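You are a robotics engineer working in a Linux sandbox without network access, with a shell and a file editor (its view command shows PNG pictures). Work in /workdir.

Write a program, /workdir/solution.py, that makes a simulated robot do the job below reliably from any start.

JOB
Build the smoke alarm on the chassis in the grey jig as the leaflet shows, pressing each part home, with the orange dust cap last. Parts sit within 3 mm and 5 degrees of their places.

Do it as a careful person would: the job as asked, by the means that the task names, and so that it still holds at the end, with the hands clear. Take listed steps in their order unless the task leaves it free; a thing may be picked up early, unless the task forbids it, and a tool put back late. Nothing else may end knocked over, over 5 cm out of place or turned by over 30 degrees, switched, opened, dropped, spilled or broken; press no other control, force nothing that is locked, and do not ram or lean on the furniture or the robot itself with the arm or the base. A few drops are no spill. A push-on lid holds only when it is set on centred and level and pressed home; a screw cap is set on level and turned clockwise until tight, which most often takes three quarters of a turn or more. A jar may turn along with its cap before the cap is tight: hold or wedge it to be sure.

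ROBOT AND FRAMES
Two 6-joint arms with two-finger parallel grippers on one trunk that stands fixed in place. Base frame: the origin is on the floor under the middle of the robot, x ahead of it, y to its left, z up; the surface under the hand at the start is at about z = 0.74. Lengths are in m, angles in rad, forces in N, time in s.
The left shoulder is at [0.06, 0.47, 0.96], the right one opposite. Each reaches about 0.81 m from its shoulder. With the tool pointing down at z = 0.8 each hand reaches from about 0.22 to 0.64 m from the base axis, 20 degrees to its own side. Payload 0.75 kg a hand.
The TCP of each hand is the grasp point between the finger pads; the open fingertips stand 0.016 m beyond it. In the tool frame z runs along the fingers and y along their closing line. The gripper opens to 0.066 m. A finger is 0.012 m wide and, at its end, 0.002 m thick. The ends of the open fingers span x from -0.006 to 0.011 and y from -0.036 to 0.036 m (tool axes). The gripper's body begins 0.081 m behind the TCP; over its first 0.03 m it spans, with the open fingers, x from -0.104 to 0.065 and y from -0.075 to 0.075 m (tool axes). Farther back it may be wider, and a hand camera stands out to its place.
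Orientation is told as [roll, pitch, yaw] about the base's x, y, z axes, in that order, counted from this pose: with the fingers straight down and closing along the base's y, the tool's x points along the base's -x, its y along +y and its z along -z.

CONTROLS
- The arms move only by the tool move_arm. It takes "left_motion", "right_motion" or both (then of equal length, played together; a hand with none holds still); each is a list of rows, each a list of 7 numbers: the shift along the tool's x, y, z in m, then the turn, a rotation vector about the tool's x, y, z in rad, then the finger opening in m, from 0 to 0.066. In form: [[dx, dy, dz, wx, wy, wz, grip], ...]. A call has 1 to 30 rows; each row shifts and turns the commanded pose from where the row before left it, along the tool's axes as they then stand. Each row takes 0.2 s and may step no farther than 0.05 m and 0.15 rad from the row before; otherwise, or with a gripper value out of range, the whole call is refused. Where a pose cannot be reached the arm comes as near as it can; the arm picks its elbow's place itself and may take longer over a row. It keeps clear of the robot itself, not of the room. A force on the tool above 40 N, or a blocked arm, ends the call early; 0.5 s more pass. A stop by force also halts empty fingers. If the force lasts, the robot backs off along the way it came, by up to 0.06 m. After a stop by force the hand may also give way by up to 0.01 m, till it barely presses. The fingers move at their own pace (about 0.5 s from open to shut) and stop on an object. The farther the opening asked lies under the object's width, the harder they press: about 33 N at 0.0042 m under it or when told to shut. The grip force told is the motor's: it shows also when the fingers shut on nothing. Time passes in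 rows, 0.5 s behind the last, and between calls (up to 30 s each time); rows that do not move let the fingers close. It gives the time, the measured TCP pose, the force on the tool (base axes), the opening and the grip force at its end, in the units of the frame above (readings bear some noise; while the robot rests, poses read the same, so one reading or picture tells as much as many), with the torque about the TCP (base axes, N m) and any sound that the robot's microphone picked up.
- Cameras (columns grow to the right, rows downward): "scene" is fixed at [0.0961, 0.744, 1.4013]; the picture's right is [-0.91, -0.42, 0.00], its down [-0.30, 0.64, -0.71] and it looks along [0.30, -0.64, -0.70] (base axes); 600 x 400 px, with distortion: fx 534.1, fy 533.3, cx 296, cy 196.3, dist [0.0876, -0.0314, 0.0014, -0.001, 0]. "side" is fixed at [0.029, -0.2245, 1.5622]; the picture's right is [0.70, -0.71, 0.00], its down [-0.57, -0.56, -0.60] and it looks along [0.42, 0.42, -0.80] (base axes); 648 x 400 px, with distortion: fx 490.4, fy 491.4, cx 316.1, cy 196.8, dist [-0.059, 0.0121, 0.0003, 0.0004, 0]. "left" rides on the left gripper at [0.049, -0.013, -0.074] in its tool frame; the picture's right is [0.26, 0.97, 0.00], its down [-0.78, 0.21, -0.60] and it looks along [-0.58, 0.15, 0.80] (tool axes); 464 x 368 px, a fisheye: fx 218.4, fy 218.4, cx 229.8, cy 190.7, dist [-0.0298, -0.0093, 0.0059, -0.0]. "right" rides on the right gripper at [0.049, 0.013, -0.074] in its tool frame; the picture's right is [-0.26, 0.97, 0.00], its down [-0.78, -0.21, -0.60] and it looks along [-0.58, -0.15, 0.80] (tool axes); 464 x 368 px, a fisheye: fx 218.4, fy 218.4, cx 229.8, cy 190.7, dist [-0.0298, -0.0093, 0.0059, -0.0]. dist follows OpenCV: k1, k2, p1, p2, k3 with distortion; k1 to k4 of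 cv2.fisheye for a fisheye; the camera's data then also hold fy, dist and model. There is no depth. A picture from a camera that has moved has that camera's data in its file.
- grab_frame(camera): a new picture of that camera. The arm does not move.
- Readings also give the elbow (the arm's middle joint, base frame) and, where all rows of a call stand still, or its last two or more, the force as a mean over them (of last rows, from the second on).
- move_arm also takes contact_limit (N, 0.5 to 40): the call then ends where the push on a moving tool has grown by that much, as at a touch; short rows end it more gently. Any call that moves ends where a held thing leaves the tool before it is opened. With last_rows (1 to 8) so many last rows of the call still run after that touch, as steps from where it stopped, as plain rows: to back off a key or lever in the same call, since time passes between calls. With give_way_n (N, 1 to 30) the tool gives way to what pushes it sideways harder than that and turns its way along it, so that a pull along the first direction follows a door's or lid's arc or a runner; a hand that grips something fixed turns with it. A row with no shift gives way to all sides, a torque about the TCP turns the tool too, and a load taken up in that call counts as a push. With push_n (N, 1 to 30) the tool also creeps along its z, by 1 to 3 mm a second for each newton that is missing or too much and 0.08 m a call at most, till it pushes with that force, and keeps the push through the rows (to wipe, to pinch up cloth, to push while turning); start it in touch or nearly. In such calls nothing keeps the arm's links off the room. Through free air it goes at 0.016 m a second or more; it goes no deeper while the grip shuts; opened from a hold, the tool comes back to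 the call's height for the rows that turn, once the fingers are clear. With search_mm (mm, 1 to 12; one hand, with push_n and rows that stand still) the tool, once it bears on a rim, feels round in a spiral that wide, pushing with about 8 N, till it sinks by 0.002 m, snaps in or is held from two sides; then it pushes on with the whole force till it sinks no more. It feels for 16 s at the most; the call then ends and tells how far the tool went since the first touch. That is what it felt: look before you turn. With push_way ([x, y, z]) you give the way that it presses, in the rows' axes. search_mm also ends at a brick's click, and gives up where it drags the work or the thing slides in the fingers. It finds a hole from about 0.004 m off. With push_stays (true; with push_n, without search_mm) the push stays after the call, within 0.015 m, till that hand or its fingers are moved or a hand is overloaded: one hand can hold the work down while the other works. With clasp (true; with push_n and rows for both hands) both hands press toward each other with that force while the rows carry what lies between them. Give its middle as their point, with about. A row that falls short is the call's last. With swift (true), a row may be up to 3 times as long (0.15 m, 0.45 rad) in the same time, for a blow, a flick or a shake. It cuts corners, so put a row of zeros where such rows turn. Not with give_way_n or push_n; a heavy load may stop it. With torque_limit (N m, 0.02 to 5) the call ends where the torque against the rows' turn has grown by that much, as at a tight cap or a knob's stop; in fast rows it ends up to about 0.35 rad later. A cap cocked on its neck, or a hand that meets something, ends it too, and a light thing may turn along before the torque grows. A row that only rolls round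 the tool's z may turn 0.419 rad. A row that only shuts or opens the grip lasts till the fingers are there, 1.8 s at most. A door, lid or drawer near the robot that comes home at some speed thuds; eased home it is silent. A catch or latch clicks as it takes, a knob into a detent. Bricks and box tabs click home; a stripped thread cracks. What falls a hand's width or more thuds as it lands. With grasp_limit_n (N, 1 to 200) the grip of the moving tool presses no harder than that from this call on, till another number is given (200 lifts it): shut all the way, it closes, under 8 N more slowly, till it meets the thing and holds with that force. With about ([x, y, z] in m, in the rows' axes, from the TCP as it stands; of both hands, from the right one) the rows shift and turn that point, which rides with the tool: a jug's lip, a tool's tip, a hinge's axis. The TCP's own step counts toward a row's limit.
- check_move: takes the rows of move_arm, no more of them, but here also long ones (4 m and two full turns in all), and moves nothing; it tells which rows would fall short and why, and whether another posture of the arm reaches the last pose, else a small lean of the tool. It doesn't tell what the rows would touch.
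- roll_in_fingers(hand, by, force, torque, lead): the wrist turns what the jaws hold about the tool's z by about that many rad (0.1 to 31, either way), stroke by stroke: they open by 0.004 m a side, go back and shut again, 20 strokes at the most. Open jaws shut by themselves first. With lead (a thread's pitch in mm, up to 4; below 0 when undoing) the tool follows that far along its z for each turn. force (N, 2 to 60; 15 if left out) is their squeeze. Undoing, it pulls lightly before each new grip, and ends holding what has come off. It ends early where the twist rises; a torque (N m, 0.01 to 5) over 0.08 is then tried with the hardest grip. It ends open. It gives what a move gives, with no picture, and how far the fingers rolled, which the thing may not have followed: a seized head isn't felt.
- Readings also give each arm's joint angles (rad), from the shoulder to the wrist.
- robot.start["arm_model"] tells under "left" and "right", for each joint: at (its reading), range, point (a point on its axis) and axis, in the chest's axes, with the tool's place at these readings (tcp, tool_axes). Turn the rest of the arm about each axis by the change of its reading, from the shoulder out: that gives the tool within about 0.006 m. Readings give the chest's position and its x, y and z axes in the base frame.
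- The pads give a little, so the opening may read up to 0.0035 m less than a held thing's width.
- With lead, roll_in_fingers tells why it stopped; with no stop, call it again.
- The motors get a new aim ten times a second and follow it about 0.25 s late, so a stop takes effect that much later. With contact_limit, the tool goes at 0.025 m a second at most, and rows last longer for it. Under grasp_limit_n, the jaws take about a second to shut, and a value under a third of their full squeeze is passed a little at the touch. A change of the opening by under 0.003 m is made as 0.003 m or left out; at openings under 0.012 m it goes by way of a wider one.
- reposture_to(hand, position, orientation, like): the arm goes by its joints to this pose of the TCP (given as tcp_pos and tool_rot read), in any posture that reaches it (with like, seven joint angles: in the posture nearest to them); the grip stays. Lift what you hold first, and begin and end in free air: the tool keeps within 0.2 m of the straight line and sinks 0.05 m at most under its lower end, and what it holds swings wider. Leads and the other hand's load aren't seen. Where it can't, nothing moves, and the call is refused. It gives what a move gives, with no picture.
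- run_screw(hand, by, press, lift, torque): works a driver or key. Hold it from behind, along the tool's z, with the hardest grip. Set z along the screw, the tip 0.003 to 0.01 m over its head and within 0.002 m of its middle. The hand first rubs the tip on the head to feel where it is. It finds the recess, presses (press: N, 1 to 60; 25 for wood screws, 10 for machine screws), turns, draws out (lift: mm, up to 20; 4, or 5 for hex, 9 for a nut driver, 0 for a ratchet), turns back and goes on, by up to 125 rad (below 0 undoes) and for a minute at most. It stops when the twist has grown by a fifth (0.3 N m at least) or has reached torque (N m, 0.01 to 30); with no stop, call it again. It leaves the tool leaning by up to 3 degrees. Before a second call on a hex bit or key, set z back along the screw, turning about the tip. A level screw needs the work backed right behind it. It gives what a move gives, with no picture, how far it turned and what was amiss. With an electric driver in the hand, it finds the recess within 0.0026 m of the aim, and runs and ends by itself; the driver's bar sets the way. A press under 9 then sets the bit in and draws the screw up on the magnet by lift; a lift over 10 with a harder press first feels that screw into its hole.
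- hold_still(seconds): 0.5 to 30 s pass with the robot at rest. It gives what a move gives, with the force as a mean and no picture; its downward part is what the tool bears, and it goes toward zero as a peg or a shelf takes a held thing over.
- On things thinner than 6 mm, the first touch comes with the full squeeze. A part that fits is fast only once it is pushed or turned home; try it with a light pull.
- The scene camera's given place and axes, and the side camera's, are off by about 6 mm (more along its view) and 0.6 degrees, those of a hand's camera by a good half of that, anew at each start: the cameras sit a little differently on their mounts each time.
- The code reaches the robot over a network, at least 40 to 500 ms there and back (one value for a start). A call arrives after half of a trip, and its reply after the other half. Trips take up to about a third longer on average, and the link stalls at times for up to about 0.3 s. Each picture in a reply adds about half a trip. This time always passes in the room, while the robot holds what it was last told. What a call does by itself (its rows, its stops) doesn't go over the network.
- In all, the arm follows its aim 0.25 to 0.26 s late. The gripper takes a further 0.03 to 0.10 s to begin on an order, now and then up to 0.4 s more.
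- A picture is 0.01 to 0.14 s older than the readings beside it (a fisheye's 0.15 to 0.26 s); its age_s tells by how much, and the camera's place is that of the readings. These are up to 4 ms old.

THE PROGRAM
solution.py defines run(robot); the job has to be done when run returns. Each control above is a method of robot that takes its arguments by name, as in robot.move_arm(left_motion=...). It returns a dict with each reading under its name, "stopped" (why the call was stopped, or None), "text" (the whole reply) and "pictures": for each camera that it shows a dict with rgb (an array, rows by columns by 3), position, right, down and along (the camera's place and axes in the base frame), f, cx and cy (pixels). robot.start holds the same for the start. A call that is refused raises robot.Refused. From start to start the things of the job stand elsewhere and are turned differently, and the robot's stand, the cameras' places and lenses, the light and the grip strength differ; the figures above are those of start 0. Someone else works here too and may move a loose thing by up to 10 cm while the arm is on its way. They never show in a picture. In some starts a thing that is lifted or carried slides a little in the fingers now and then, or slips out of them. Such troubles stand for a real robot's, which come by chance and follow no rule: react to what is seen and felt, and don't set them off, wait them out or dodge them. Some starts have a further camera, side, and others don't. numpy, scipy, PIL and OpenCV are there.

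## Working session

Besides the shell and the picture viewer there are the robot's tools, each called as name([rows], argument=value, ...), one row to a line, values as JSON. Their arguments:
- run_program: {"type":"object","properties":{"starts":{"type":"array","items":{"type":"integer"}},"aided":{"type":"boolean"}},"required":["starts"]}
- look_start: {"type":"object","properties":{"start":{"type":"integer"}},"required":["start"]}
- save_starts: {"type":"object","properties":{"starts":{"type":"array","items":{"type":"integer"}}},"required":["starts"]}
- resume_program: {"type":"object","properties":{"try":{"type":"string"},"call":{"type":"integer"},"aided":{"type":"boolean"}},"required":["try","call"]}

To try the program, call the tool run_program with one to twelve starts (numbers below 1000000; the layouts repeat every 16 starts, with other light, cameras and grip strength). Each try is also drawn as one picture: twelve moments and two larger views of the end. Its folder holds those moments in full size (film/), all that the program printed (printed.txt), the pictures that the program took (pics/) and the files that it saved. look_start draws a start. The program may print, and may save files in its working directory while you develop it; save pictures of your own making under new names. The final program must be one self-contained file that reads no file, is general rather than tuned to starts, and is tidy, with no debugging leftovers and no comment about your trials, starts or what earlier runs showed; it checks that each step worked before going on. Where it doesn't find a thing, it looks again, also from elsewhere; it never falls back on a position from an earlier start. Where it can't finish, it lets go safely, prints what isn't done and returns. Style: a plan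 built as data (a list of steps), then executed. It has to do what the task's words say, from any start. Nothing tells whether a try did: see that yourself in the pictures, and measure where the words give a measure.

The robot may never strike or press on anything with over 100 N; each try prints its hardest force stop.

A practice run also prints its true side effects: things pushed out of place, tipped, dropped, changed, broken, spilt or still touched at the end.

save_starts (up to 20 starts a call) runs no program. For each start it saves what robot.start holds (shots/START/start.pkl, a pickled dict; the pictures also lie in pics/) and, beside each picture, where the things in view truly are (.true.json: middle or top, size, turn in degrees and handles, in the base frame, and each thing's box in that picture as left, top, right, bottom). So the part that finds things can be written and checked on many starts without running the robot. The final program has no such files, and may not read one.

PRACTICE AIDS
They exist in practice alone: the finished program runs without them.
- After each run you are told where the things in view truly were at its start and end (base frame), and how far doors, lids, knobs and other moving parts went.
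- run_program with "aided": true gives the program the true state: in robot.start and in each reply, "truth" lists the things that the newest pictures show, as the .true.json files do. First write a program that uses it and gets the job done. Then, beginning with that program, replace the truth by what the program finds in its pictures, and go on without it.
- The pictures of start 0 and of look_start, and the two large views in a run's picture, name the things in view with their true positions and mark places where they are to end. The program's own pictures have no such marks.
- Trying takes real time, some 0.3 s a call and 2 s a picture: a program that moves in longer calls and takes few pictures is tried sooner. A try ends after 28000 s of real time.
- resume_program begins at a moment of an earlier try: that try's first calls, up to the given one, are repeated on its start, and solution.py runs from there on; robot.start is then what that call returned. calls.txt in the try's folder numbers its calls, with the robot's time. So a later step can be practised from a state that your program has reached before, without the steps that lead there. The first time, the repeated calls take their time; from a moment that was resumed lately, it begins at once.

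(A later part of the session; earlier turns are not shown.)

```bash
cd /workdir; cat src/i_scout.py src/c_models.py
```

```text
from h_bench import *  # dev

# ---------------------------------------------------------------- finding things

SWEEP = [(0.32, 0.36), (0.56, 0.36), (0.56, 0.12), (0.32, 0.12), (0.32, -0.34), (0.56, -0.34), (0.56, -0.11), (0.32, -0.11)]


class Scout(Bench):
    def sweep(self, points, distance):
        """Pictures from above the points, each taken by the hand of its side."""
        views = []
        for x, y in points:
            with contextlib.suppress(Setback):
                views.append(self.look_at(np.array([x, y, TABLE]), distance, [self.hands[int(y < 0)]]))
        if not views:
            raise Setback("the hands could not look about")
        return views

    def survey(self):
        """Measures the fingers and the arms' errors, and finds everything on the table."""
        for hand in self.hands:
            self.park(hand)
            hand.find_fingers(hand.look())
            for opening in (0.04, 0.02, OPEN):
                hand.set_grip(opening)
                hand.look().observe(hand.fingers, least=0.3)
        views = self.sweep(SWEEP, 0.2)
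        chart = Chart(views)
        self.ground = unknown_heights(chart.bare)
        self.explained = chart.bare
        if not any(self.find_chassis(place) for _, place in chart.candidates(CHASSIS, self.ground[::2, ::2] < TABLE + 0.1, 3)):
            raise Setback("the chassis was not found")
        for hand in sorted(self.hands, key=lambda hand: hand in self.parked):
            self.calibrate(hand)
        trace_survey(self, views)  # dev
        self.take_stock(Chart(views))

    def find_chassis(self, place):
        self.base.pose = None
        view = self.look_at(place, 0.16)
        fit = view.recognise(self.base, place, [], 0.05)
        if fit.score > 0.55:
            view.adopt(self.base, fit)
            self.base.rest_on([TABLE], np.inf)
            self.explain([self.base])
        return fit.score > 0.55

    def calibrate(self, hand):
        """Views of the chassis from several sides tell how far the arm is from its readings."""
        lines, good = [], 0
        for distance in (0.15, 0.11, 0.08, 0.11, 0.13, 0.09):
            view = self.look_at(self.base.middle, distance, [hand], lines)
            lines.append(view.sight(self.base.middle))
            good += view.observe(self.base, least=0.55)
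            if good == 4:
                return
        raise Setback(f"the {hand.side} hand's camera did not make out the chassis")

    def table_edge(self):
        ahead = np.abs(GRID[0, :, 1] - self.base.middle[1]) < 0.3
        return np.median(GRID[(self.open_table & (GRID[..., 0] > 0.17)).argmax(0)[ahead], 0, 0])

    def odds(self):
        """Where a part may lie: on the table about the chassis, and not on what stands tall."""
        far = np.maximum(norm(GRID - self.base.middle) - 0.35, 0)
        on_table = GRID[..., 0] > self.table_edge() + 0.008
        return np.exp(-(far / 0.15) ** 2) * (self.ground[::2, ::2] < TABLE + 0.065) * on_table

    def support(self, kind, place):
        """The height of what a part of that kind would lie on."""
        under = [thing for thing in self.standing() if thing.fitted or thing not in self.parts]
        offsets = np.random.default_rng(0).normal(0, 0.45 * kind.radius, (200, 2))
        return np.percentile(Relief(bare_table(), under).height(place[:2] + offsets, 0), 60)

    def take_stock(self, chart):
        """Gives each thing the place on the chart that fits it best, the large ones first."""
        self.open_table = self.explained = chart.bare
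        self.explain([self.base])
        odds = self.odds()
        for fixture in self.fixtures:
            score, pose = chart.fixture(fixture.kind, odds * ~footprints(self.standing(), 0))
            trace("fixture", fixture.name, score, pose[:2, 3] / MM, np.arctan2(pose[1, 0], pose[0, 0]) / DEG)  # dev
            if score > (0.35 if fixture.kind is HOLDER else 0.48):
                fixture.put(pose, spread(2 * MM, 1))
        for least in (0.22, 0.06):
            unplaced = sorted((part for part in self.parts if part.pose is None), key=lambda part: -part.kind.radius)
            for _, group in itertools.groupby(unplaced, lambda part: part.kind.small or part):
                self.place(list(group), chart, odds, least)
        self.explain(self.standing())

    def beside(self, place):
        """The things near a place, but for a part that is only supposed to lie there."""
        return [thing for thing in self.near(place)
                if thing.identified or thing not in self.parts or norm(thing.middle - place) > 0.012]

    def sightings(self, part, chart, odds, count, least):
        """The likely places of a part on the chart, each with a score, the view that shows it and the fit."""
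        for score, place in chart.candidates(part.kind, odds, count):
            for view in chart.views_of(place)[:2]:
                fit = view.recognise(part, place, self.beside(place), 0.012, self.support(part.kind, place))
                if score * fit.proof > least:
                    yield score * fit.proof, place, view, fit

    def place(self, parts, chart, odds, least):
        """Shares out the likely places among parts of one size so that they match best together."""
        odds = odds * ~footprints([thing for thing in self.standing() if thing not in self.fixtures], 0.004)
        choices = [[(0, None, None, None), *self.sightings(part, chart, odds, 6 if part.kind.slender else 3, least)]
                   for part in parts]

        def worth(choice):
            pairs = itertools.combinations([place for score, place, _, _ in choice if score], 2)
            return all(norm(a - b) > 0.016 for a, b in pairs) * sum(sighting[0] for sighting in choice)

        for part, (score, _, view, fit) in zip(parts, max(itertools.product(*choices), key=worth)):
            if score:
                view.adopt(part, fit)
                part.rest_on([self.support(part.kind, part.middle)], np.inf)
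                trace("stock", part.name, score, part.middle / MM)  # dev

    def examine(self, part, place):
        """Takes the part's pose about a place, from two sides; tells whether it is there."""
        kind, distance = part.kind, 0.035 + 0.8 * part.kind.radius
        view = self.look_at(place, distance + 0.015)
        others = self.beside(place)
        self.observe_alarm(view, place)
        support = self.support(kind, place)
        fit = view.recognise(part, place, others, 0.025, support)
        if part.identified and part.pose is not None:
            followed = view.match(part, others)
            fit = followed if followed.proof > fit.proof - 0.05 else fit
        if fit.proof < 0.25 or fit.outline < 0.5:
            return False
        place = apply(view.camera @ fit.pose, kind.middle)
        for rival in self.parts:
            if not (part.identified or rival.identified or rival is part) and abs(np.log(rival.kind.radius / kind.radius)) < 0.16:
                rival_fit = view.recognise(rival, place, others, 0.003, support)
                if rival_fit.proof > max(fit.proof + 0.02, 0.48 if kind.small else 0.62) and rival_fit.outline > 0.6:
                    part.pose = None if rival.pose is None else kind.resting(kind.rests[0], 0, rival.middle)
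                    view.adopt(rival, rival_fit)
                    trace("RIVAL", part.name, fit.proof, rival.name, rival_fit.proof)  # dev
                    return False
        view.adopt(part, fit)
        second = self.look_at(part.middle, distance, [view.hand], [view.sight(part.middle)])
        self.observe_alarm(second, part.middle)
        if not second.observe(part, others) or self.floats(part):
            return False
        if kind.ends_alike:
            self.tell_ends(part, [view, second], others)
        holder = self.things[HOLDER]
        beside = holder.pose is None or Relief(bare_table(), [holder]).height(part.middle, 12) > TABLE
        if kind.slender:
            part.rest_on([], 25)
        if support < TABLE + 0.016:
            part.rest_on([TABLE, TABLE + 6 * MM][:1 + beside])
        part.identified = True
        self.explain([part], 0.024)
        self.open_table = self.open_table | footprints([part], 0.014)
        trace_truth(self, part)  # dev
        return True

    def floats(self, part):
        under = Relief(bare_table(), [thing for thing in self.standing() if thing is not part]).height(part.middle, 12)
        return apply(part.pose, part.kind.points)[:, 2].min() > under + 0.018

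    def tell_ends(self, part, views, others):
        """Makes sure which end of a part is which, with more views if it lies so that they look alike."""
        lying, votes = abs(part.pose[2, 2]) < 0.5, np.zeros(2)
        for count in range(4):
            if count == len(views):
                if votes[1] > 6 or not lying:
                    break
                views.append(self.look_at(part.middle, 0.04, unlike=[view.sight(part.middle) for view in views]))
            fit = views[count].match(part, others)
            if fit.score > 0.4:
                votes += views[count].matcher(part, fit.pose, others, 12).compare(fit.pose, part.kind.upended(fit.pose))
        trace("ENDS", part.name, lying, votes, len(views))  # dev
        if votes[0] < (0 if lying else -0.25 * votes[1] - 1):
            part.put(part.kind.upended(part.pose), spread(2 * MM, 3))

    def observe_alarm(self, view, place):
        """Refines the poses of the chassis and of the large parts on it, if the picture is of that place."""
        if norm(place - self.base.middle) < 0.07:
            covered = self.things[COVER].fitted
            for thing in (self.base, self.things[COVER if covered else BOARD]):
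                if thing is self.base or thing.fitted:
                    view.observe(thing, self.near(self.base.middle, 0.03), least=0.4)

    def find(self, part):
        """Looks for the part where it was, then round that place, then all over the table."""
        last = self.base.middle if part.pose is None else part.middle
        if any(part.pose is not None and self.examine(part, part.middle) for _ in range(2)):
            return
        part.pose = None
        around = last[:2] + 0.06 * np.array([(-1, 0), (0.5, 0.87), (0.5, -0.87)])
        for points, distance, reach in (around, 0.16, 0.11), (SWEEP, 0.2, 1), (np.add(SWEEP, (0.04, -0.06)), 0.15, 1):
            chart = Chart(self.sweep(points, distance))
            others = [thing for thing in self.standing() if thing not in self.fixtures]
            odds = self.odds() * (1 - 0.4 * footprints(others, 0.004))
            odds *= np.exp(-(np.maximum(norm(GRID - last) - reach, 0) / 0.05) ** 2)
            ranked = sorted(self.sightings(part, chart, odds, 6, 0.08), key=lambda sighting: -sighting[0])
            trace("search", part.name, [(s[0], s[1] / MM) for s in ranked])  # dev
            for place in list(dict.fromkeys(tuple(place) for _, place, _, _ in ranked))[:3]:
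                if self.examine(part, np.array(place)):
                    return
                part.pose = None
        raise Setback(f"the {part.name} was not found")
from b_vision import *  # dev

# ---------------------------------------------------------------- the things of the job, in mm

WHITE, GREY, DARK, BLACK = (175, 172, 182), (66, 68, 72), (48, 50, 54), (30, 31, 35)
RED, ORANGE, YELLOW, BRASS = (145, 28, 28), (185, 90, 38), (170, 138, 36), (165, 125, 30)
GREEN, BLUE, STEEL = (38, 82, 55), (42, 72, 142), (170, 170, 170)
WOOD, PINK = (165, 148, 108), (170, 122, 140)


def prism(outline, z0, z1, colour):
    return Convex([(x, y, z) for x, y in outline for z in (z0, z1)], colour)


def block(x, y, width, depth, z0, z1, colour):
    return prism([(x + i * width / 2, y + j * depth / 2) for i in (-1, 1) for j in (-1, 1)], z0, z1, colour)


def rod(x, y, radius, z0, z1, colour):
    return Lathe([(0, z0), (radius, z0), (radius, z1), (0, z1)], colour, (x, y, 0))


def tube(x, y, inner, outer, z0, z1, colour):
    return Lathe([(inner, z0), (outer, z0), (outer, z1), (inner, z1), (inner, z0)], colour, (x, y, 0))


def chassis_solids():
    return [
        block(0, 0, 124.9, 114.9, 0, 7.8, GREY), block(0, 0, 164, 24.3, 0, 4, GREY),
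        rod(-72.2, 0, 4.3, 4, 6.5, STEEL), rod(72.2, 0, 4.3, 4, 6.5, STEEL),
        Lathe([(50.5, 14.3), (50.5, 17.4), (47, 17.4), (47, 23.8), (44.1, 23.8), (44.1, 17.9), (0, 17.9)], WHITE),
        *[block(x, 0, 4.1, 40, 17, 20.6, WHITE) for x in (-32, 0, 28)],
        *[block(x, 29.75, 5.4, 2.7, 17, 23.7, WHITE) for x in (-21, 15)],
        Lathe([(3.1, 17), (3.1, 24.2), (0.8, 26.9), (0, 26.9)], WHITE, (34.5, 22.4, 0)),
        tube(-19.55, -33.85, 3.4, 5, 17, 29.2, [DARK, DARK, GREY, (22, 22, 24)]),
        tube(19.55, -33.85, 3.4, 5, 17, 29.2, [RED, RED, (165, 40, 38), (65, 10, 10)]),
        *[rod(x, -33.85, 3.4, 17.9, 18.4, BLACK) for x in (-19.55, 19.55)],
        block(0, -48.85, 3.7, 3.7, 14.3, 17.6, RED)]


def board_solids():
    outline = [(-39.9, -17.4), (-39.9, 17.2), (-31.7, 27.6), (22.3, 27.6), (40.2, 10.2), (40.2, -17.4),
               (32.1, -27.6), (-31.8, -27.6)]
    chips = [(-13.8, 23.5, 5.7, 2.7), (8.2, 24, 7.8, 2.5), (-11.8, -23.7, 8.5, 4), (4.1, -24.1, 3.5, 2.8),
             (14.1, -23.1, 4.6, 4.8)]
    solids = [prism(outline, 0, 1.6, GREEN), tube(0, 0, 17.7, 19.5, 1, 3.4, BLACK),
              tube(30.6, 0, 8.5, 9.6, 1, 5.4, BLACK), block(-30.5, 0, 12.1, 36.8, 1, 2.7, DARK),
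              block(-30.5, 19.1, 10.5, 0.9, 1, 14.7, RED), block(-30.5, -19.1, 10.5, 0.9, 1, 14.7, STEEL)]
    solids += [block(-30.5 + x, y, 2.2, 3.5, 1, 7.9, BLACK) for x in (-9.9, 9.9) for y in (-11, 11)]
    solids += [block(*chip, 1, 3.8, DARK) for chip in chips]
    for y, colour in ((-6.8, YELLOW), (6.8, BLUE)):
        for side in (-1, 1):
            solids += [block(side * 7, y, 1.6, 11.6, 1, 5.5, colour), block(0, y + side * 5, 12.4, 1.6, 1, 5.5, colour)]
    return solids


def optic_solids(colour):
    return [block(0, 0, 12, 8, 0, 16, colour),
            Lathe([(0, -4.1), (2.1, -4.1), (2.1, 4.1), (0, 4.1)], (18, 18, 20), (0, 0, 11), rx(np.pi / 2))]


def cover_solids():
    holes = [(-19.7, -33.8, 5.4), (19.5, -33.8, 4)]
    return [
        Lathe([(50.5, 0), (50.5, 24.6), (48.7, 27.7), (23.8, 29.7)], WHITE, holes=holes),
        Lathe([(23.8, 29.7), (23.8, 47.4), (21.7, 49), (0, 49)], WHITE),
        block(0, 0, 33.9, 18.8, 48, 49.1, (130, 45, 48)), block(0, -50.1, 3.8, 1.2, 0.7, 19.8, RED),
        *[block(0, y, 22.8, 4.5, 48, 49.15, (165, 100, 105)) for y in (-3.4, 3.4)],
        *[Lathe([(r, 28), (r, 26.5), (r, 15), (0, 15)], [WHITE, BLACK, BLACK], (x, y, 0)) for x, y, r in holes],
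        *[Lathe([(r + 0.6, 29.8), (r - 0.6, 29.8)], BLACK, arc=14 * DEG) for r in (32.9, 36.3, 39.8)]]


def holder_solids():
    shaded = (120, 80, 92)
    solids = [block(0, 0, 124, 236, 0, 6, PINK)]
    solids += [block(x, y, 2.5, 3.5, 6, 15, shaded) for x in (21, 41) for y in (18, 39)]
    for x in (-31, 31):
        solids += [tube(x, -30.5, 3.5, 5.7, 6, 13.8, [shaded, shaded, PINK, DARK]), rod(x, -30.5, 3.5, 6, 6.2, DARK)]
        solids += [block(x + i * 7.7, -87, 2, 13.4, 6, 11, shaded) for i in (-1, 1)]
        solids += [block(x, -87 + i * 5.7, 17.4, 2, 6, 11, shaded) for i in (-1, 1)]
    return solids


def cup_solids(radius, inner, height, colours):
    """A round part that is open at the bottom."""
    return [Lathe([(0, height - 2), (inner, height - 2), (inner, 0), (radius, 0), (radius, height), (0, height)],
                  colours)]


def finger_solids(gap):
    """Both fingers in the hand's frame, whose origin lies between the very tips."""
    pieces = [[(-5, 0, 2), (5, 0, 2), (16.4, -54.1, 18.8), (7.2, -59.4, 20.4), (0, -14.9, 6.6)],
              [(-5, 0, 2), (0, 0, 2), (0.5, -14.9, 6.6), (-24.7, -72.9, 24.7), (-29.7, -70.8, 24)],
              [(16.4, -54.1, 18.8), (24.4, -63.7, 19.8), (24.7, -71, 18.5), (19.9, -76.5, 18.5), (18, -67, 18.5),
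               (7.2, -59.4, 18.8)],
              [(-23.7, -72.9, 18.5), (16.8, -72.9, 18.5), (-23.7, -96, 18.5), (16.8, -96, 18.5)]]
    inner = gap / MM / 2 + 0.2
    return [Convex([(x, side * (inner - 0.096 * z + out), z) for x, z, thick in piece for out in (0, thick)],
                   (30, 29, 29)) for piece in pieces for side in (-1, 1)]


ON_SIDE, ON_BACK, ON_HEAD = np.eye(3)
STANDING = -ON_HEAD
ROUND_RESTS = STANDING, ON_BACK, ON_HEAD
BOX_RESTS = ON_BACK, STANDING, ON_SIDE, ON_HEAD
ROUND = 48


@dataclass
class Pinch:
    """A way to close on a part: along which of its axes, on what width and about which point."""
    axis: int
    width: float
    point: tuple
    thin_walled: bool = False

    def __post_init__(self):
        self.width, self.point = self.width * MM, np.array(self.point) * MM
        self.opening = min(self.width + 16 * MM, OPEN)
        self.squeeze, self.give = (14, 9 * MM) if self.thin_walled else (200, 4.5 * MM)


@dataclass(eq=False)
class Kind:
    """A sort of part: how it looks and rests, and where the fingers take it."""
    name: str
    solids: list
    rests: tuple = (STANDING,)
    pinches: tuple = ()
    symmetry: int = 1

    def __post_init__(self):
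        self.round = self.symmetry == ROUND
        self.points = points_of(self.solids)
        self.middle = (self.points.min(0) + self.points.max(0)) / 2
        self.radius = norm(self.points - self.middle).max()
        self.girth = np.median(np.ptp(self.points, axis=0))
        for pinch in self.pinches:
            pinch.round = pinch.thin_walled or self.round and pinch.axis != 2
        self.small = self.radius < 0.012
        self.slender = np.ptp(self.points[:, 2]) > 3 * np.ptp(self.points[:, 0])
        self.ends_alike = not self.slender and any(down is ON_HEAD for down in self.rests)

    def upended(self, pose):
        """The pose with the part turned end for end."""
        return pose @ frame(rx(np.pi), 2 * self.middle * UP)

    def resting(self, down, yaw, place=(0, 0), support=TABLE):
        """The pose with that side down on a level support."""
        R = rz(yaw) @ swing(down, -UP)
        height = ((self.points - self.middle) @ down).max()
        return frame(R, np.r_[place[:2], support + height] - R @ self.middle)

    def alike(self, pose):
        """The poses that are all one to the part."""
        return pose @ frame(rz(np.arange(0, 360, 360 / self.symmetry) * DEG))

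    def ways_to_rest(self, place=(0, 0), support=TABLE, step=30):
        """The poses in which it may rest, but for those that only its ends tell apart."""
        yaws = np.arange(0, 360, 15 if self.radius > 0.04 else step) * DEG
        return [self.resting(down, yaw, place, support) for down in self.rests[:-1 if self.ends_alike else None]
                for yaw in (yaws[:1] if self.round and down[2] else yaws)]


OPTIC_PINCHES = Pinch(0, 12, (0, -0.8, 10)), Pinch(1, 8, (0, 0, 10.5)), Pinch(2, 16, (0, -0.8, 8))
CHASSIS = Kind("chassis", chassis_solids())
HOLDER = Kind("parts holder", holder_solids())
REST = Kind("board rest", [block(0, 0, 100, 40, 0, 4, PINK)] + [block(x, 0, 8, 40, 4, 14, PINK) for x in (-26, 26)])
BOARD = Kind("circuit board", board_solids(), pinches=(Pinch(1, 39.1, (-30.5, 0, 8)),))
SENSOR = Kind("yellow sensor", optic_solids(YELLOW), BOX_RESTS, OPTIC_PINCHES, 2)
EMITTER = Kind("blue emitter", optic_solids(BLUE), BOX_RESTS, OPTIC_PINCHES, 2)
CELL = Kind("cell", [Lathe([(0, -16.6), (8, -16.6), (8, 8.3), (8, 15.9), (2.3, 15.9), (2.3, 17), (0, 17)],
                           [(190, 190, 192)] * 2 + [RED] * 2 + [STEEL] * 2)],
            (ON_BACK, STANDING), (Pinch(1, 16, (0, 0, 0)), Pinch(2, 33.6, (0, 0, 0.2))), ROUND)
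HORN = Kind("horn", [Lathe([(0, 0), (8, 0), (8, 14), (2, 14), (0, 14)], [BRASS] * 3 + [BLACK], polished=True)],
            ROUND_RESTS, (Pinch(1, 16, (0, 0, 8.5)), Pinch(2, 14, (0, 0, 7))), ROUND)
CHAMBER = Kind("smoke chamber", cup_solids(17, 15.5, 25.7, [(v, v, 1.1 * v) for v in (38, 8, 52, 20, 41)]),
               ROUND_RESTS, (Pinch(1, 34, (0, 0, 16)),), ROUND)
SCREEN = Kind("insect screen", [tube(0, 0, 17.5, 19, 0, 19, [(135,) * 3, 0.95, (135,) * 3, 0.8])],
              (STANDING, ON_BACK), (Pinch(1, 38, (0, 0, 13)),), ROUND)
PIPE = Kind("light pipe", [rod(0, 0, 2.9, 0, 31, (155, 42, 40))],
            (STANDING, ON_BACK), (Pinch(1, 5.8, (0, 0, 21)),), ROUND)
PLUNGER = Kind("test plunger", [Lathe([(0, 0), (3, 0), (3, 12.4), (4.5, 12.4), (4.5, 32), (0, 32)], GREY)],
               ROUND_RESTS, (Pinch(1, 9, (0, 0, 22)),), ROUND)
COVER = Kind("cover", cover_solids(), pinches=(Pinch(1, 47.6, (0, 0, 39), True),))
CAP = Kind("dust cap", cup_solids(27, 24.5, 20.8, ORANGE), ROUND_RESTS, (Pinch(1, 54, (0, 0, 11), True),), ROUND)
```

```bash
cd /workdir; cat src/a_geometry.py src/f_planner.py; cat build.py x0.py t64.py
```

```text
import contextlib
import functools
import itertools
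from dataclasses import dataclass, field

import cv2
import numpy as np
from scipy.spatial import ConvexHull
from scipy.spatial.transform import Rotation

cv2.setNumThreads(1)

# ---------------------------------------------------------------- geometry

MM = 1e-3
DEG = np.pi / 180
UP = np.array([0.0, 0.0, 1.0])
DOWN = np.diag([-1.0, 1.0, -1.0])
TABLE = 0.74
OPEN = 0.066


def turn(axis, angle):
    """Rotation about one coordinate axis; takes arrays of angles too."""
    angle = np.asarray(angle, float)
    i, j = (axis + 1) % 3, (axis + 2) % 3
    R = np.zeros(angle.shape + (3, 3))
    R[..., axis, axis] = 1
    R[..., i, i] = R[..., j, j] = np.cos(angle)
    R[..., j, i] = np.sin(angle)
    R[..., i, j] = -np.sin(angle)
    return R


def rx(angle):
    return turn(0, angle)


def ry(angle):
    return turn(1, angle)


def rz(angle):
    return turn(2, angle)


def expm(vector):
    return cv2.Rodrigues(np.asarray(vector, float))[0]


def logm(R):
    return Rotation.from_matrix(R).as_rotvec()


def norm(vector):
    return np.linalg.norm(vector, axis=-1)


def angle_between(a, b):
    return np.arctan2(norm(np.cross(a, b)), np.dot(a, b))


def swing(a, b):
    """The smallest rotation that takes direction a to direction b."""
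    axis = np.cross(a, b)
    if norm(axis) < 1e-9:
        axis = np.cross(a, [0.6, 0.48, 0.64])
    return expm(axis / norm(axis) * angle_between(a, b))


def frame(R=np.eye(3), p=(0, 0, 0)):
    R, p = np.asarray(R), np.asarray(p)
    T = np.zeros(np.broadcast_shapes(R.shape[:-2], p.shape[:-1]) + (4, 4))
    T[..., :3, :3], T[..., :3, 3], T[..., 3, 3] = R, p, 1
    return T


def inv(T):
    return frame(T[:3, :3].T, -T[:3, :3].T @ T[:3, 3])


def apply(T, points):
    return np.asarray(points) @ T[:3, :3].T + T[:3, 3]


def shifted(T, by):
    return frame(p=by) @ T


def raised(T, by):
    return shifted(T, by * UP)


def moved(T, step, pivot):
    """T after a step of three shifts and three turns about the pivot."""
    R = expm(step[3:])
    return frame(R, pivot + step[:3] - R @ pivot) @ T


def step_to(T, origin, pivot):
    """The step about the pivot that takes origin to T."""
    D = T @ inv(origin)
    return np.r_[apply(D, pivot) - pivot, logm(D[:3, :3])]


def spread(metres, degrees):
    """Covariance of a pose from one or three deviations of place and of turn."""
    return np.diag(np.r_[np.ones(3) * metres, np.ones(3) * degrees * DEG] ** 2)


# ---------------------------------------------------------------- kinematics

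SIDE = {"left": -1, "right": 1}
UPPER_ARM = np.array([0.05955, 0.0, 0.3])
FOREARM = 0.3
WRIST_TO_TCP = 0.1997
WRIST_AXES = np.array([[0.0, 0, 1], [0, 1, 0], [-1, 0, 0]])


def shoulder(side):
    return np.array([0.06, -SIDE[side] * 0.47, 0.96])


def forward(side, q):
    """The TCP for joint angles: waist, shoulder, elbow, forearm, wrist, roll."""
    upper = rz(q[0]) @ ry(q[1])
    fore = upper @ ry(q[2] - np.pi / 2)
    R = fore @ rx(q[3]) @ ry(q[4]) @ rx(q[5]) @ WRIST_AXES
    return frame(R, shoulder(side) + upper @ UPPER_ARM + FOREARM * fore[:, 0] + WRIST_TO_TCP * R[:, 2])


def inverse(side, T, longest=1.0):
    """Joint angles for one or many TCP poses, and the wrist's distance from the shoulder."""
    wrist = T[..., :3, 3] - WRIST_TO_TCP * T[..., :3, 2] - shoulder(side)
    reach, upper, crook = np.minimum(norm(wrist), longest), norm(UPPER_ARM), np.arctan2(UPPER_ARM[0], UPPER_ARM[2])
    lift = np.arccos(np.clip((upper ** 2 + reach ** 2 - FOREARM ** 2) / (2 * upper * reach), -1, 1))
    bend = np.arccos(np.clip((upper ** 2 + FOREARM ** 2 - reach ** 2) / (2 * upper * FOREARM), -1, 1))
    waist = np.arctan2(wrist[..., 1], wrist[..., 0])
    pitch = np.arccos(wrist[..., 2] / norm(wrist)) - lift - crook
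    elbow = np.pi - bend + crook
    M = np.swapaxes(rz(waist) @ ry(pitch + elbow - np.pi / 2), -1, -2) @ T[..., :3, :3] @ WRIST_AXES.T
    return np.stack([waist, pitch, elbow, np.arctan2(M[..., 1, 0], -M[..., 2, 0]),
                     np.arccos(np.clip(M[..., 0, 0], -1, 1)), np.arctan2(M[..., 0, 1], M[..., 0, 2])], -1), reach


def jacobian(pose_at, at, pivot):
    """Steps about the pivot for a unit change of each argument of pose_at."""
    base, columns = inv(pose_at(at)), []
    for nudge in np.eye(len(at)) * 1e-6:
        D = pose_at(at + nudge) @ base
        columns.append(np.r_[apply(D, pivot) - pivot, D[2, 1], D[0, 2], D[1, 0]] / 1e-6)
    return np.array(columns).T
from e_hand import *  # dev

# ---------------------------------------------------------------- room for the hands, and grasps

AREA = np.array([[0.1, -0.7], [1.0, 0.7]])


def finger_cloud(opening):
    """Points on the outside of the fingers, in the hand's frame."""
    sections = [(0, -5, 5, 2), (-7, -7.5, 6.5, 4.2), (-15, -10.2, 8.2, 6.6), (-25, -13.7, 10.3, 9.8),
                (-38, -18.2, 13, 13.8), (-54, -24, 16.4, 18.8), (-70, -29.7, 24.7, 24)]
    return np.array([(x, side * (opening / MM / 2 - 0.096 * z + out), z) for z, x0, x1, thick in sections
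                     for x in (x0, (x0 + x1) / 2, x1) for out in (0, thick) for side in (-1, 1)]) * MM


def body_cloud(spacing):
    """Points on the gripper's body, its camera and the wrist, at most that many mm apart across the hand."""
    def span(low, high):
        return np.linspace(low, high, int((high - low) / spacing) + 2)

    faces = ([(-106, 62, 75, z) for z in (-97, -127)] + [(35, 60, 25, -82)]
             + [(-40, 40, 40, z) for z in (-170, -215, -250)])
    return np.array([(x, y, z) for x0, x1, half, z in faces for x in span(x0, x1) for y in span(-half, half)]) * MM


BODY_CLOUD, DENSE_BODY_CLOUD = body_cloud(51), body_cloud(14)


class Relief:
    """The height of what stands on the table, millimetre by millimetre."""

    def __init__(self, ground, things):
        self.fine = ground.copy()
        for thing in things:
            for solid in thing.kind.solids:
                points = apply(thing.pose, solid.points)
                cells = np.round((points[:, 1::-1] - AREA[0, ::-1]) / MM).astype(np.int32)
                x, y, width, height = cv2.boundingRect(cells)
                patch = self.fine[max(y, 0):y + height, max(x, 0):x + width]
                mask = np.zeros(patch.shape, np.float32)
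                if mask.size:
                    cv2.fillConvexPoly(mask, cv2.convexHull(cells) - (max(x, 0), max(y, 0)), points[:, 2].max())
                    np.maximum(patch, mask, out=patch)
        self.grown = {}

    def height(self, points, margin):
        """The greatest height within the margin, in mm, of each point."""
        if margin not in self.grown:
            kernel = disc(margin) if margin < 8 else np.ones((2 * margin + 1,) * 2, np.uint8)
            self.grown[margin] = cv2.dilate(self.fine, kernel)
        cells = np.clip(((points[..., :2] - AREA[0]) / MM + 0.5).astype(int), 0, np.array(self.fine.shape) - 1)
        return self.grown[margin][cells[..., 0], cells[..., 1]]

    def clearance(self, poses, cloud, margin):
        """How far the cloud stays above everything, for each pose."""
        points = cloud @ np.swapaxes(poses[..., :3, :3], -1, -2) + poses[..., None, :3, 3]
        return (points[..., 2] - self.height(points, margin)).min(-1)


def bare_table():
    return np.full(np.round((AREA[1] - AREA[0]) / MM).astype(int), TABLE, np.float32)


def lean_of(poses):
    return np.arccos(np.clip(-poses[..., 2, 2], -1, 1))


def lowest(poses, cloud):
    return (cloud @ poses[:, 2, :3].T + poses[:, 2, 3]).min(0)


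def posture_cost(hand, poses, relief, opening, spare=0.0):
    """What it costs to have the hand at each pose; infinite where it cannot be."""
    cost = np.full(poses.shape[:-2], np.inf)
    steep = lean_of(poses) < 58 * DEG
    cost[steep] = hand.strain(poses[steep], spare)
    able = np.isfinite(cost)
    poses, fingers = poses[able], finger_cloud(opening)
    room = np.where(relief.clearance(poses, BODY_CLOUD, 25) < 4 * MM, np.inf, 0)
    tight = np.isinf(room) & (relief.clearance(poses, BODY_CLOUD, 6) > MM)
    room[tight] = np.where(relief.clearance(poses[tight], DENSE_BODY_CLOUD, 6) < MM, np.inf, 15)
    for margin, least, penalty in ((1, 0.4 * MM, 60), (3, 0.4 * MM, 2), (6, 0.4 * MM, 0.7), (1, 2 * MM, 0.5)):
        room += penalty * (relief.clearance(poses, fingers, margin) < least)
    room[lowest(poses, fingers) < TABLE + 0.4 * MM] = np.inf
    sight = np.arccos(-poses[:, 2, :3] @ [-0.5, 0, 0.866])
    cost[able] += room + (lean_of(poses) / (30 * DEG)) ** 2 + (np.maximum(sight - 45 * DEG, 0) / (30 * DEG)) ** 2
    return cost


def fitting_cost(hand, poses, relief, pinch, lean, spare=0.0):
    """The same at a seat, where the hand opens little and should not lean by more than that."""
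    cost = posture_cost(hand, poses, relief, pinch.width + RELEASE, spare)
    return 2 * cost + 0.8 * np.maximum(lean_of(poses) - lean, 0) / DEG


RELEASE = 8 * MM
SPARE = 10 * MM


class Grasps:
    """The hand poses of one pinch in the part's frame. Those of one column are all one to a round part."""

    def __init__(self, kind, pinch):
        self.kind, self.pinch = kind, pinch
        spins = np.arange(0, 360, 15 if pinch.round else 180)
        stride = 3.75 if kind.small else 7.5
        leans = np.arange(-180, 180, stride) if len(kind.rests) > 1 else np.arange(-45, 46, stride)
        depths = np.array([2.5, 0, -2][:2 + kind.slender]) * MM
        spin, lean, depth = np.meshgrid(spins * DEG, leans * DEG, depths, indexing="ij")
        R = swing(np.eye(3)[1], np.eye(3)[pinch.axis]) @ rz(spin) @ ry(lean) @ DOWN
        shape = (len(spins), -1) if kind.round and pinch.round else (1, -1)
        self.poses = frame(R, pinch.point + depth[..., None] * R[..., 2]).reshape(*shape, 4, 4)
        bite = depth * np.abs(np.sin(lean)) + 5 * MM * np.abs(np.cos(lean)) if pinch.round else np.inf
        self.shallow = (0.08 * (depths[0] - depth) ** 2 + np.maximum(2 * MM - bite, 0) ** 2).reshape(shape) / MM ** 2

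    def taking(self, hands, part_poses, relief):
        """Costs by part pose, hand, row and column."""
        poses = np.array(part_poses)[:, None, None] @ self.poses
        costs = [posture_cost(hand, poses, relief, self.pinch.opening, SPARE / 4) for hand in hands]
        return np.stack(costs, 1) + self.shallow

    def fitting(self, hands, seat, relief, lean):
        poses = (seat[None] if self.kind.round else self.kind.alike(seat))[:, None, None] @ self.poses
        return np.stack([fitting_cost(hand, poses, relief, self.pinch, lean, SPARE).min((0, 1)) for hand in hands])


@dataclass
class Transfer:
    """One pick: which hand takes the part how, and where it goes if that is not yet its seat."""
    hand: Hand
    pinch: Pinch
    grasp: np.ndarray
    stop: np.ndarray = None


def plan_transfer(hands, thing, seat, lean, stops, relief, shunned):
    """The first transfer of the cheapest chain that brings the thing to its seat by way of the stops.

    A small part may also be taken askew, as it turns square between the pads.
    """
    sets = [Grasps(thing.kind, pinch) for pinch in thing.kind.pinches]
    twists = np.array([0, -12, 12, -24, 24] if thing.kind.radius < 0.02 else [0])
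    skewed = np.array([moved(thing.pose, np.r_[0, 0, 0, twist * DEG * UP], thing.middle) for twist in twists])
    starts = [grasps.taking(hands, skewed, relief) + (twists.reshape(-1, 1, 1, 1) / 8) ** 2 for grasps in sets]
    for (grasps, start), tried in itertools.product(zip(sets, starts), shunned):
        likeness = np.einsum("...ij,ij", (thing.pose @ grasps.poses)[..., :3, :3], tried[:3, :3])
        start += 4 * (likeness > 1 + 2 * np.cos(25 * DEG))
    start = np.concatenate([start.min((0, 2)) for start in starts], -1)
    onward = np.concatenate([grasps.fitting(hands, seat, relief, lean) for grasps in sets], -1)
    via, regrasp = np.full(onward.shape, -1), 30 if thing.kind.slender else 7
    if not (start + onward).min() < regrasp + 3 and len(stops):
        between = np.array([np.concatenate([grasps.taking(hands, [stop], relief).min((0, 2)) for grasps in sets], -1)
                            for stop in stops])
        for _ in range(3):
            through = between + (between + onward).min((1, 2))[:, None, None] + regrasp
            via = np.where(through.min(0) < onward, through.argmin(0), via)
            onward = np.minimum(through.min(0), onward)
    total = start + onward
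    if not np.isfinite(total.min()):
        return None
    hand, column = np.unravel_index(total.argmin(), total.shape)
    stop = stops[via[hand, column]] if via[hand, column] >= 0 else None
    trace("plan", thing.name, hands[hand].side, "cost", total.min(), start[hand, column], "via", stop is not None and apply(stop, thing.kind.middle) / MM)  # dev
    for grasps, start in zip(sets, starts):
        if column < start.shape[3]:
            twist, row = np.unravel_index(start[:, hand, :, column].argmin(), start.shape[::2])
            _T.twist = twists[twist]  # dev
            return Transfer(hands[hand], grasps.pinch, inv(thing.pose) @ skewed[twist] @ grasps.poses[row, column], stop)
        column -= start.shape[3]
"python build.py [final | experiment.py]"
import glob,sys,re
final=sys.argv[1:]==['final']
out=[]
for f in sorted(glob.glob('/workdir/src/?_*.py')):
    L=[l for l in open(f) if not(l.startswith('from ') and l.rstrip().endswith('# dev')) and not(final and l.rstrip().endswith('# dev'))]
    out.append(''.join(L).strip('\n'))
if not final:
    out.append(open('/workdir/dev.py').read())
    for f in sys.argv[1:]: out.append(open(f).read())
open('/workdir/solution.py','w').write('\n\n\n'.join(out).rstrip('\n')+'\n')
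NAMES={BOARD:'small circuit board',SENSOR:'yellow light sensor',EMITTER:'blue light emitter',CELL:'lithium cell',HORN:'brass horn',CHAMBER:'smoke chamber',SCREEN:'insect screen',PIPE:'red light pipe',PLUNGER:'test plunger',COVER:'alarm cover',CAP:'orange dust cap',CHASSIS:'alarm chassis'}
class Spy:
    "keeps the truth that comes with replies"
    def __init__(s,robot): s.r=robot; s.start=robot.start; s.truth={}; s.note(robot.start); s.Refused=robot.Refused
    def note(s,r):
        for t in r.get('truth') or []: s.truth[t['name']]=t
        return r
    def __getattr__(s,k): return lambda **kw: s.note(getattr(s.r,k)(**kw))
NAMES[HOLDER]='pink parts holder'; NAMES[REST]='pink board rest'
def trace_truth(job,part):
    T=job.hands[0].robot.truth; t=T.get(NAMES[part.kind]); c=T.get('alarm chassis'); P=part.world_pose(); mid=apply(P,part.kind.middle)
    if not(t and c): return trace('est',part.name,(mid-TABLE*UP)/MM,P[:3,2])
    off=job.base.pose[:3,3]-c['centre']; off[2]=0
    trace('  truth' if part.holder else 'TRUTH',part.name,(np.array(t['centre'])-TABLE*UP)/MM,t['yaw'],t['tilt'],'est-truth',((mid-off-t['centre'])/MM).round(1),'z axis',P[:3,2])
def trace_survey(job,views):
    pack=lambda v:dict(side=v.hand.side,rgb=v.rgb,joints=v.joints,gap=OPEN,stated=v.stated); R=job.hands[0].robot
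    pickle.dump(dict(start={k:v for k,v in R.start.items() if k!='truth'},views=[pack(v) for v in views],extra=[],hands={h.side:(h.errors,h.mount,h.fingers.pose) for h in job.hands},cov=job.belief.covariance,base=job.base.pose,truth=R.truth),open('survey.pkl','wb'))
COVERS=[(0.559, 0.332), (0.501, 0.235), (0.454, 0.165), (0.464, 0.299), (0.505, 0.164), (0.475, 0.271), (0.423, 0.304), (0.52, 0.26), (0.577, 0.119), (0.522, 0.134), (0.59, 0.214), (0.547, 0.242), (0.544, 0.36), (0.528, 0.314), (0.563, 0.219), (0.503, 0.245)]
SUB={}
def dev_plan(job,plan):
    t=job.hands[0].robot.truth.get('alarm cover')
    if not t: return plan
    lay=int(norm(np.array(COVERS)-t['centre'][:2]).argmin())
    return [plan[i] for i in SUB.get(lay,range(len(plan)))]
class Cap(BaseException): pass
def dev_fit(job):
    fit=job.fit; adv=job.advance; n0=[0]
    def advance(step):
        if _T.n>650 or _T.n-n0[0]>170: raise Cap()
        adv(step)
    job.advance=advance
    def f(step):
        n0[0]=_T.n; t0=_T.t
        try:
            try: fit(step)
            except Cap: raise Setback('dev cap')
        except Setback as e:
            trace_end()
            if not SUB: raise
            print('FAILED',step.kind.name,e); job.withdraw()
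        print('%s %d/%.0f'%(step.kind.name.split()[-1][:4],_T.n-n0[0],_T.t-t0),end='; ')
        trace_end()
    return f
from rp import *
import re
for s,name in (('46','sensor'),('48','sensor'),('56','sensor'),('56','emitter'),('42','emitter'),('47','emitter'),('50','emitter')):
    R=Run('029_start'+s); L=open(f'runs/029_start{s}/trace.txt').read().split('\n')
    N=[(int(l.split('|')[0]),re.search(r'\] (\S+) (\S+) est',L[i+1]).groups()) for i,l in enumerate(L) if ' DEPTH' in l and name in L[i+1]]
    n0=N[0][0]-1; g=lambda n:[f for f in R.fits if f['n']==n and f['name']=='chassis'][0]
    def stated(n):
        j=json.load(open(R.F[n-1][:-4]+'.json')); j['rgb']=np.zeros((368,464,3)); return View(j).stated
    W=R.view(g(n0)).camera@g(n0)['pose']; out=[]
    for n,t in N:
        D=W@inv(g(n)['pose'])@g(n0)['pose']@inv(W); S=stated(n)@inv(stated(n0))
        out.append('%s seen %s read %s'%(t,(logm(D[:3,:3])/DEG).round(1),(logm(S[:3,:3])/DEG).round(1)))
    print(s,name,*out,sep='\n   ')
```

```bash
cd /workdir; cp -r src src_bak_0915; python t64.py; cat dev.py; cat tq.sh tg.sh
```

```text
46
   sensor
   ('88', '1') seen [ 2.8 -2.  -1.9] read [ 2.  -2.2 -1.9]
   ('86', '5') seen [ 5.3 -4.4 -4.7] read [ 4.9 -5.1 -4.7]
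48
   sensor
   ('-91', '2') seen [ 2.5 -1.4 -2.5] read [ 2.3 -1.6 -2.5]
   ('-93', '5') seen [ 5.5 -3.6 -4.8] read [ 5.3 -3.7 -5. ]
   ('-93', '6') seen [ 7.8 -5.7 -6.8] read [ 8.2 -5.7 -7.5]
56
   sensor
   ('-92', '2') seen [ 1.6  1.8 -1.4] read [ 1.6  1.4 -1.4]
56
   emitter
   ('88', '2') seen [ 2.1  2.1 -1.8] read [ 2.4  1.9 -1.8]
   ('87', '5') seen [ 4.2  4.3 -4.1] read [ 5.2  4.5 -3.9]
42
   emitter
   ('92', '3') seen [-1.2  2.9  1.8] read [-2.   1.9  1.7]
47
   emitter
   ('91', '3') seen [-1.9  1.2  1.5] read [-1.6  1.5  1.7]
50
   emitter
   ('89', '4') seen [ 1.1  1.8 -1.7] read [ 1.7  1.6 -1.4]
import pickle, time, os, traceback
class _T:
    f=None; n=0; t=0; views=[]; moves=[]; shots=[]; c0=time.process_time(); save=True
def _fmt(a):
    if isinstance(a,(float,np.floating)): return ('%.2f'%a).rstrip('0').rstrip('.')
    if isinstance(a,np.ndarray) and a.ndim==0: return _fmt(float(a))
    if isinstance(a,(list,tuple,np.ndarray)): return '['+' '.join(_fmt(x) for x in a)+']'
    return str(a)
def trace(*a):
    if _T.f is None: _T.f=open('trace.txt','w')
    print('%d|%.0f|%.0f'%(_T.n,_T.t,time.process_time()-_T.c0),*map(_fmt,a),file=_T.f,flush=True)
def trace_view(view):
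    _T.n+=1; view.n=_T.n
def trace_fit(view,thing,matcher,fit,expected,pixels,others=(),doubt=None):
    _T.shots.append(dict(n=view.n,name=thing.name,held=bool(thing.holder),expected=expected,doubt=doubt,pose=fit.pose,camera=view.camera,gap=view.hand.gap,side=view.hand.side,fingers=view.hand.fingers.pose,edges=fit.edges,colour=fit.colour,others=[(o.name,view.pose_of(o)) for o in others if o is not thing and view.sees(o)]))
    d=step_to(fit.pose,expected,apply(expected,thing.kind.middle)); R=view.camera[:3,:3]
    trace('  fit',view.n,thing.name,'held' if thing.holder else '','px',pixels,'e',fit.edges,'c',fit.colour,'d',(R@d[:3]/MM).round(1),(R@d[3:]/DEG).round(1))
    if _T.save and hasattr(matcher,'adapted'):
        P=100*matcher.paint(matcher.drawn(fit.pose),2,0.2)**(1/GAMMA)
        os.makedirs('fits',exist_ok=True)
        cv2.imwrite('fits/%03d_%s.jpg'%(view.n,thing.name.split()[-1]),np.clip(np.hstack([matcher.real,P])[:,:,::-1]*1.25,0,255).astype(np.uint8),[1,92])
def trace_move(hand,before,path,command,heading,stopped,free):
    d=step_to(hand.pose(),hand.pose(path[-1]),hand.pose()[:3,3])
    _T.moves.append(dict(side=hand.side,before=before,goal=path[-1],c0=command[0],c1=command[-1],heading=heading,after=hand.joints,n=len(path),stopped=stopped,free=free,force=hand.force,held=hand.held and hand.held.name))
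    trace('    mv',hand.side[0],len(path),((hand.pose()[:3,3]-TABLE*UP)/MM).round(1),'err',(d[:3]/MM).round(1),(d[3:]/DEG).round(1),'F',hand.force)
def trace_reply(reply):
    _T.t=reply['time_s']; e=extra(reply)
    if e: trace('REPLY',e[:300])
def extra(reply):
    return ' / '.join(l for l in reply['text'].split('\n') if l and not l.startswith(('time_s','left_','right_','chest','left joints','right joints','truth','stops so far')))
def trace_end():
    pickle.dump(_T.moves,open('moves.pkl','wb')); pickle.dump(_T.shots,open('fits.pkl','wb'))
#!/bin/bash
# tq.sh run_start from to [pattern] [width]
awk -F'|' -v a=$2 -v b=$3 '$1>=a&&$1<=b' runs/$1/trace.txt | grep -E "${4:-plan|gripped|in hand|fitting cost|OFFSET|DESCEND|press|tip at|TRUTH|DONE|SETBACK|REPLY|RIVAL|search}" | sed 's/^\([0-9]*\)|[0-9]*|[0-9]*/\1/' | cut -c1-${5:-130}
#!/bin/bash
# tg.sh run_start pattern [width]
grep -E "$2" runs/$1/trace.txt | cut -c1-${3:-170}
```

```bash
cd /workdir; cat rp.py; ls runs | tail -14; ls runs/029_start46; head -c 1500 runs/029_start46/calls.txt
```

```text
"offline replay of logged fits"
import sys,pickle,glob,json,types,os
sys.path.insert(0,'/workdir/src')
import builtins; builtins.trace=builtins.trace_fit=lambda *a,**k:None
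from j_fitter import *
import c_models
np.set_printoptions(precision=2,suppress=True,sign=' ',linewidth=170)
KINDS={k.name:k for k in vars(c_models).values() if isinstance(k,Kind)}
class Run:
    def __init__(s,name):
        s.name=name; s.fits=pickle.load(open(f'runs/{name}/fits.pkl','rb'))
        s.F=[f for f in sorted(glob.glob(f'runs/{name}/pics/*.png'),key=lambda f:int(f.split('/')[-1].split('_')[0])) if not f.split('/')[-1].startswith('000') and ('left' in f or 'right' in f)]
    def view(s,f):
        p=s.F[f['n']-1]; j=json.load(open(p[:-4]+'.json')); j['rgb']=cv2.imread(p)[:,:,::-1].copy(); v=View(j); v.stated=f['camera']; v.fingers=finger_solids(f['gap']); return v
    def matcher(s,f,solids=None,pose=None,margin=16,swap={}):
        v=s.view(f); k=KINDS[f['name']]
        bodies=[(swap.get(n) or KINDS[n].solids[int(n in('parts holder','board rest')):],P) for n,P in f['others']]+[(v.fingers,f['fingers'])]
        return Matcher(v,solids or k.solids,k.middle,f['pose'] if pose is None else pose,bodies,margin,UP if k.round else None)
def overlay(m,pose,z=3):
    P=100*m.paint(m.drawn(pose),2,0.2)**(1/GAMMA)
    return cv2.resize(np.clip(np.hstack([m.real,P])[:,:,::-1]*1.3,0,255).astype(np.uint8),None,fx=z,fy=z,interpolation=cv2.INTER_CUBIC)
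class FakeHand:
    def __init__(s,cam,fp): s.c=cam; s.fingers=types.SimpleNamespace(pose=fp); s.held=None
    def camera(s,j=None,e=None): return s.c
def raw_view(R,n):
    "a view by picture number, with the camera corrected as in the nearest fit of that hand"
    p=R.F[n-1]; side='left' if 'left' in p else 'right'
    def stated(p):
        j=json.load(open(p[:-4]+'.json')); j['rgb']=cv2.imread(p)[:,:,::-1].copy(); return View(j)
    f=min((f for f in R.fits if f['side']==side),key=lambda f:abs(f['n']-n)); v=stated(p)
    cam=v.stated@inv(stated(R.F[f['n']-1]).stated)@f['camera']
    v.hand=FakeHand(cam,f['fingers']); v.joints=None; v.fingers=finger_solids(OPEN); return v
def thing(kind,pose=None):
    t=Thing(Belief(),kind); t.pose=pose
    if kind in(HOLDER,REST): t.solids=t.solids[1:]
    return t
def stack(ims,cols=2):
    rows=[]
    for k in range(0,len(ims),cols):
        r=ims[k:k+cols]; h=max(i.shape[0] for i in r); rows.append(np.hstack([np.pad(i,((0,h-i.shape[0]+4),(0,8),(0,0))) for i in r]))
    w=max(i.shape[1] for i in rows)
    cv2.imwrite('v/a.png',np.vstack([np.pad(i,((0,0),(0,w-i.shape[1]),(0,0))) for i in rows]))
028_start34
028_start36
029_start42
029_start43
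029_start44
029_start45
029_start46
029_start47
029_start48
029_start49
029_start50
029_start54
029_start55
029_start56
calls.txt
film
film.png
fits
fits.pkl
moves.pkl
pics
printed.txt
solution.py
survey.pkl
trace.txt
1 3.9 s move_arm
2 4.3 s grab_frame
3 6.6 s move_arm
4 7.1 s grab_frame
5 9.4 s move_arm
6 9.9 s grab_frame
7 12.0 s move_arm
8 12.5 s grab_frame
9 16.9 s move_arm
10 17.4 s grab_frame
11 19.7 s move_arm
12 20.1 s grab_frame
13 22.4 s move_arm
14 22.9 s grab_frame
15 25.4 s move_arm
16 25.9 s grab_frame
17 28.8 s move_arm
18 29.4 s grab_frame
19 33.4 s move_arm
20 33.9 s grab_frame
21 37.4 s move_arm
22 37.9 s grab_frame
23 41.2 s move_arm
24 41.7 s grab_frame
25 45.6 s move_arm
26 48.1 s move_arm
27 48.6 s grab_frame
28 52.4 s move_arm
29 52.9 s grab_frame
30 56.3 s move_arm
31 56.8 s grab_frame
32 60.1 s move_arm
33 60.6 s grab_frame
34 66.7 s move_arm
35 67.3 s grab_frame
36 71.8 s move_arm
37 72.4 s grab_frame
38 80.0 s move_arm
39 81.7 s move_arm
40 82.2 s grab_frame
41 89.2 s move_arm
42 89.7 s grab_frame
43 97.2 s move_arm
44 97.7 s grab_frame
45 105.0 s move_arm
46 109.3 s move_arm
47 109.9 s grab_frame
48 117.5 s move_arm
49 118.0 s grab_frame
50 122.8 s move_arm
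51 123.3 s grab_frame
52 129.4 s move_arm
53 129.9 s grab_frame
54 164.8 s move_arm
55 165.3 s grab_frame
56 170.7 s move_arm
57 171.2 s grab_frame
58 179.0 s move_arm
59 180.3 s move_arm
60 180.8 s grab_frame
61 183.2 s move_arm
62 183.8 s grab_frame
63 185.7 s move_arm
64 187.1 s move_arm
65 188.5 s move_arm
66 189.9 s move_arm
67 191.3 s move_arm
68 192.7 s move_arm
69 194.1 s move_arm
70 195.7 s move_arm
71 196.2 s grab_frame
72 197.9 s move_arm
73 199.4 s move_arm
74 200.8 s move_arm
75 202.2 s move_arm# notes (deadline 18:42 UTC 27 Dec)
```

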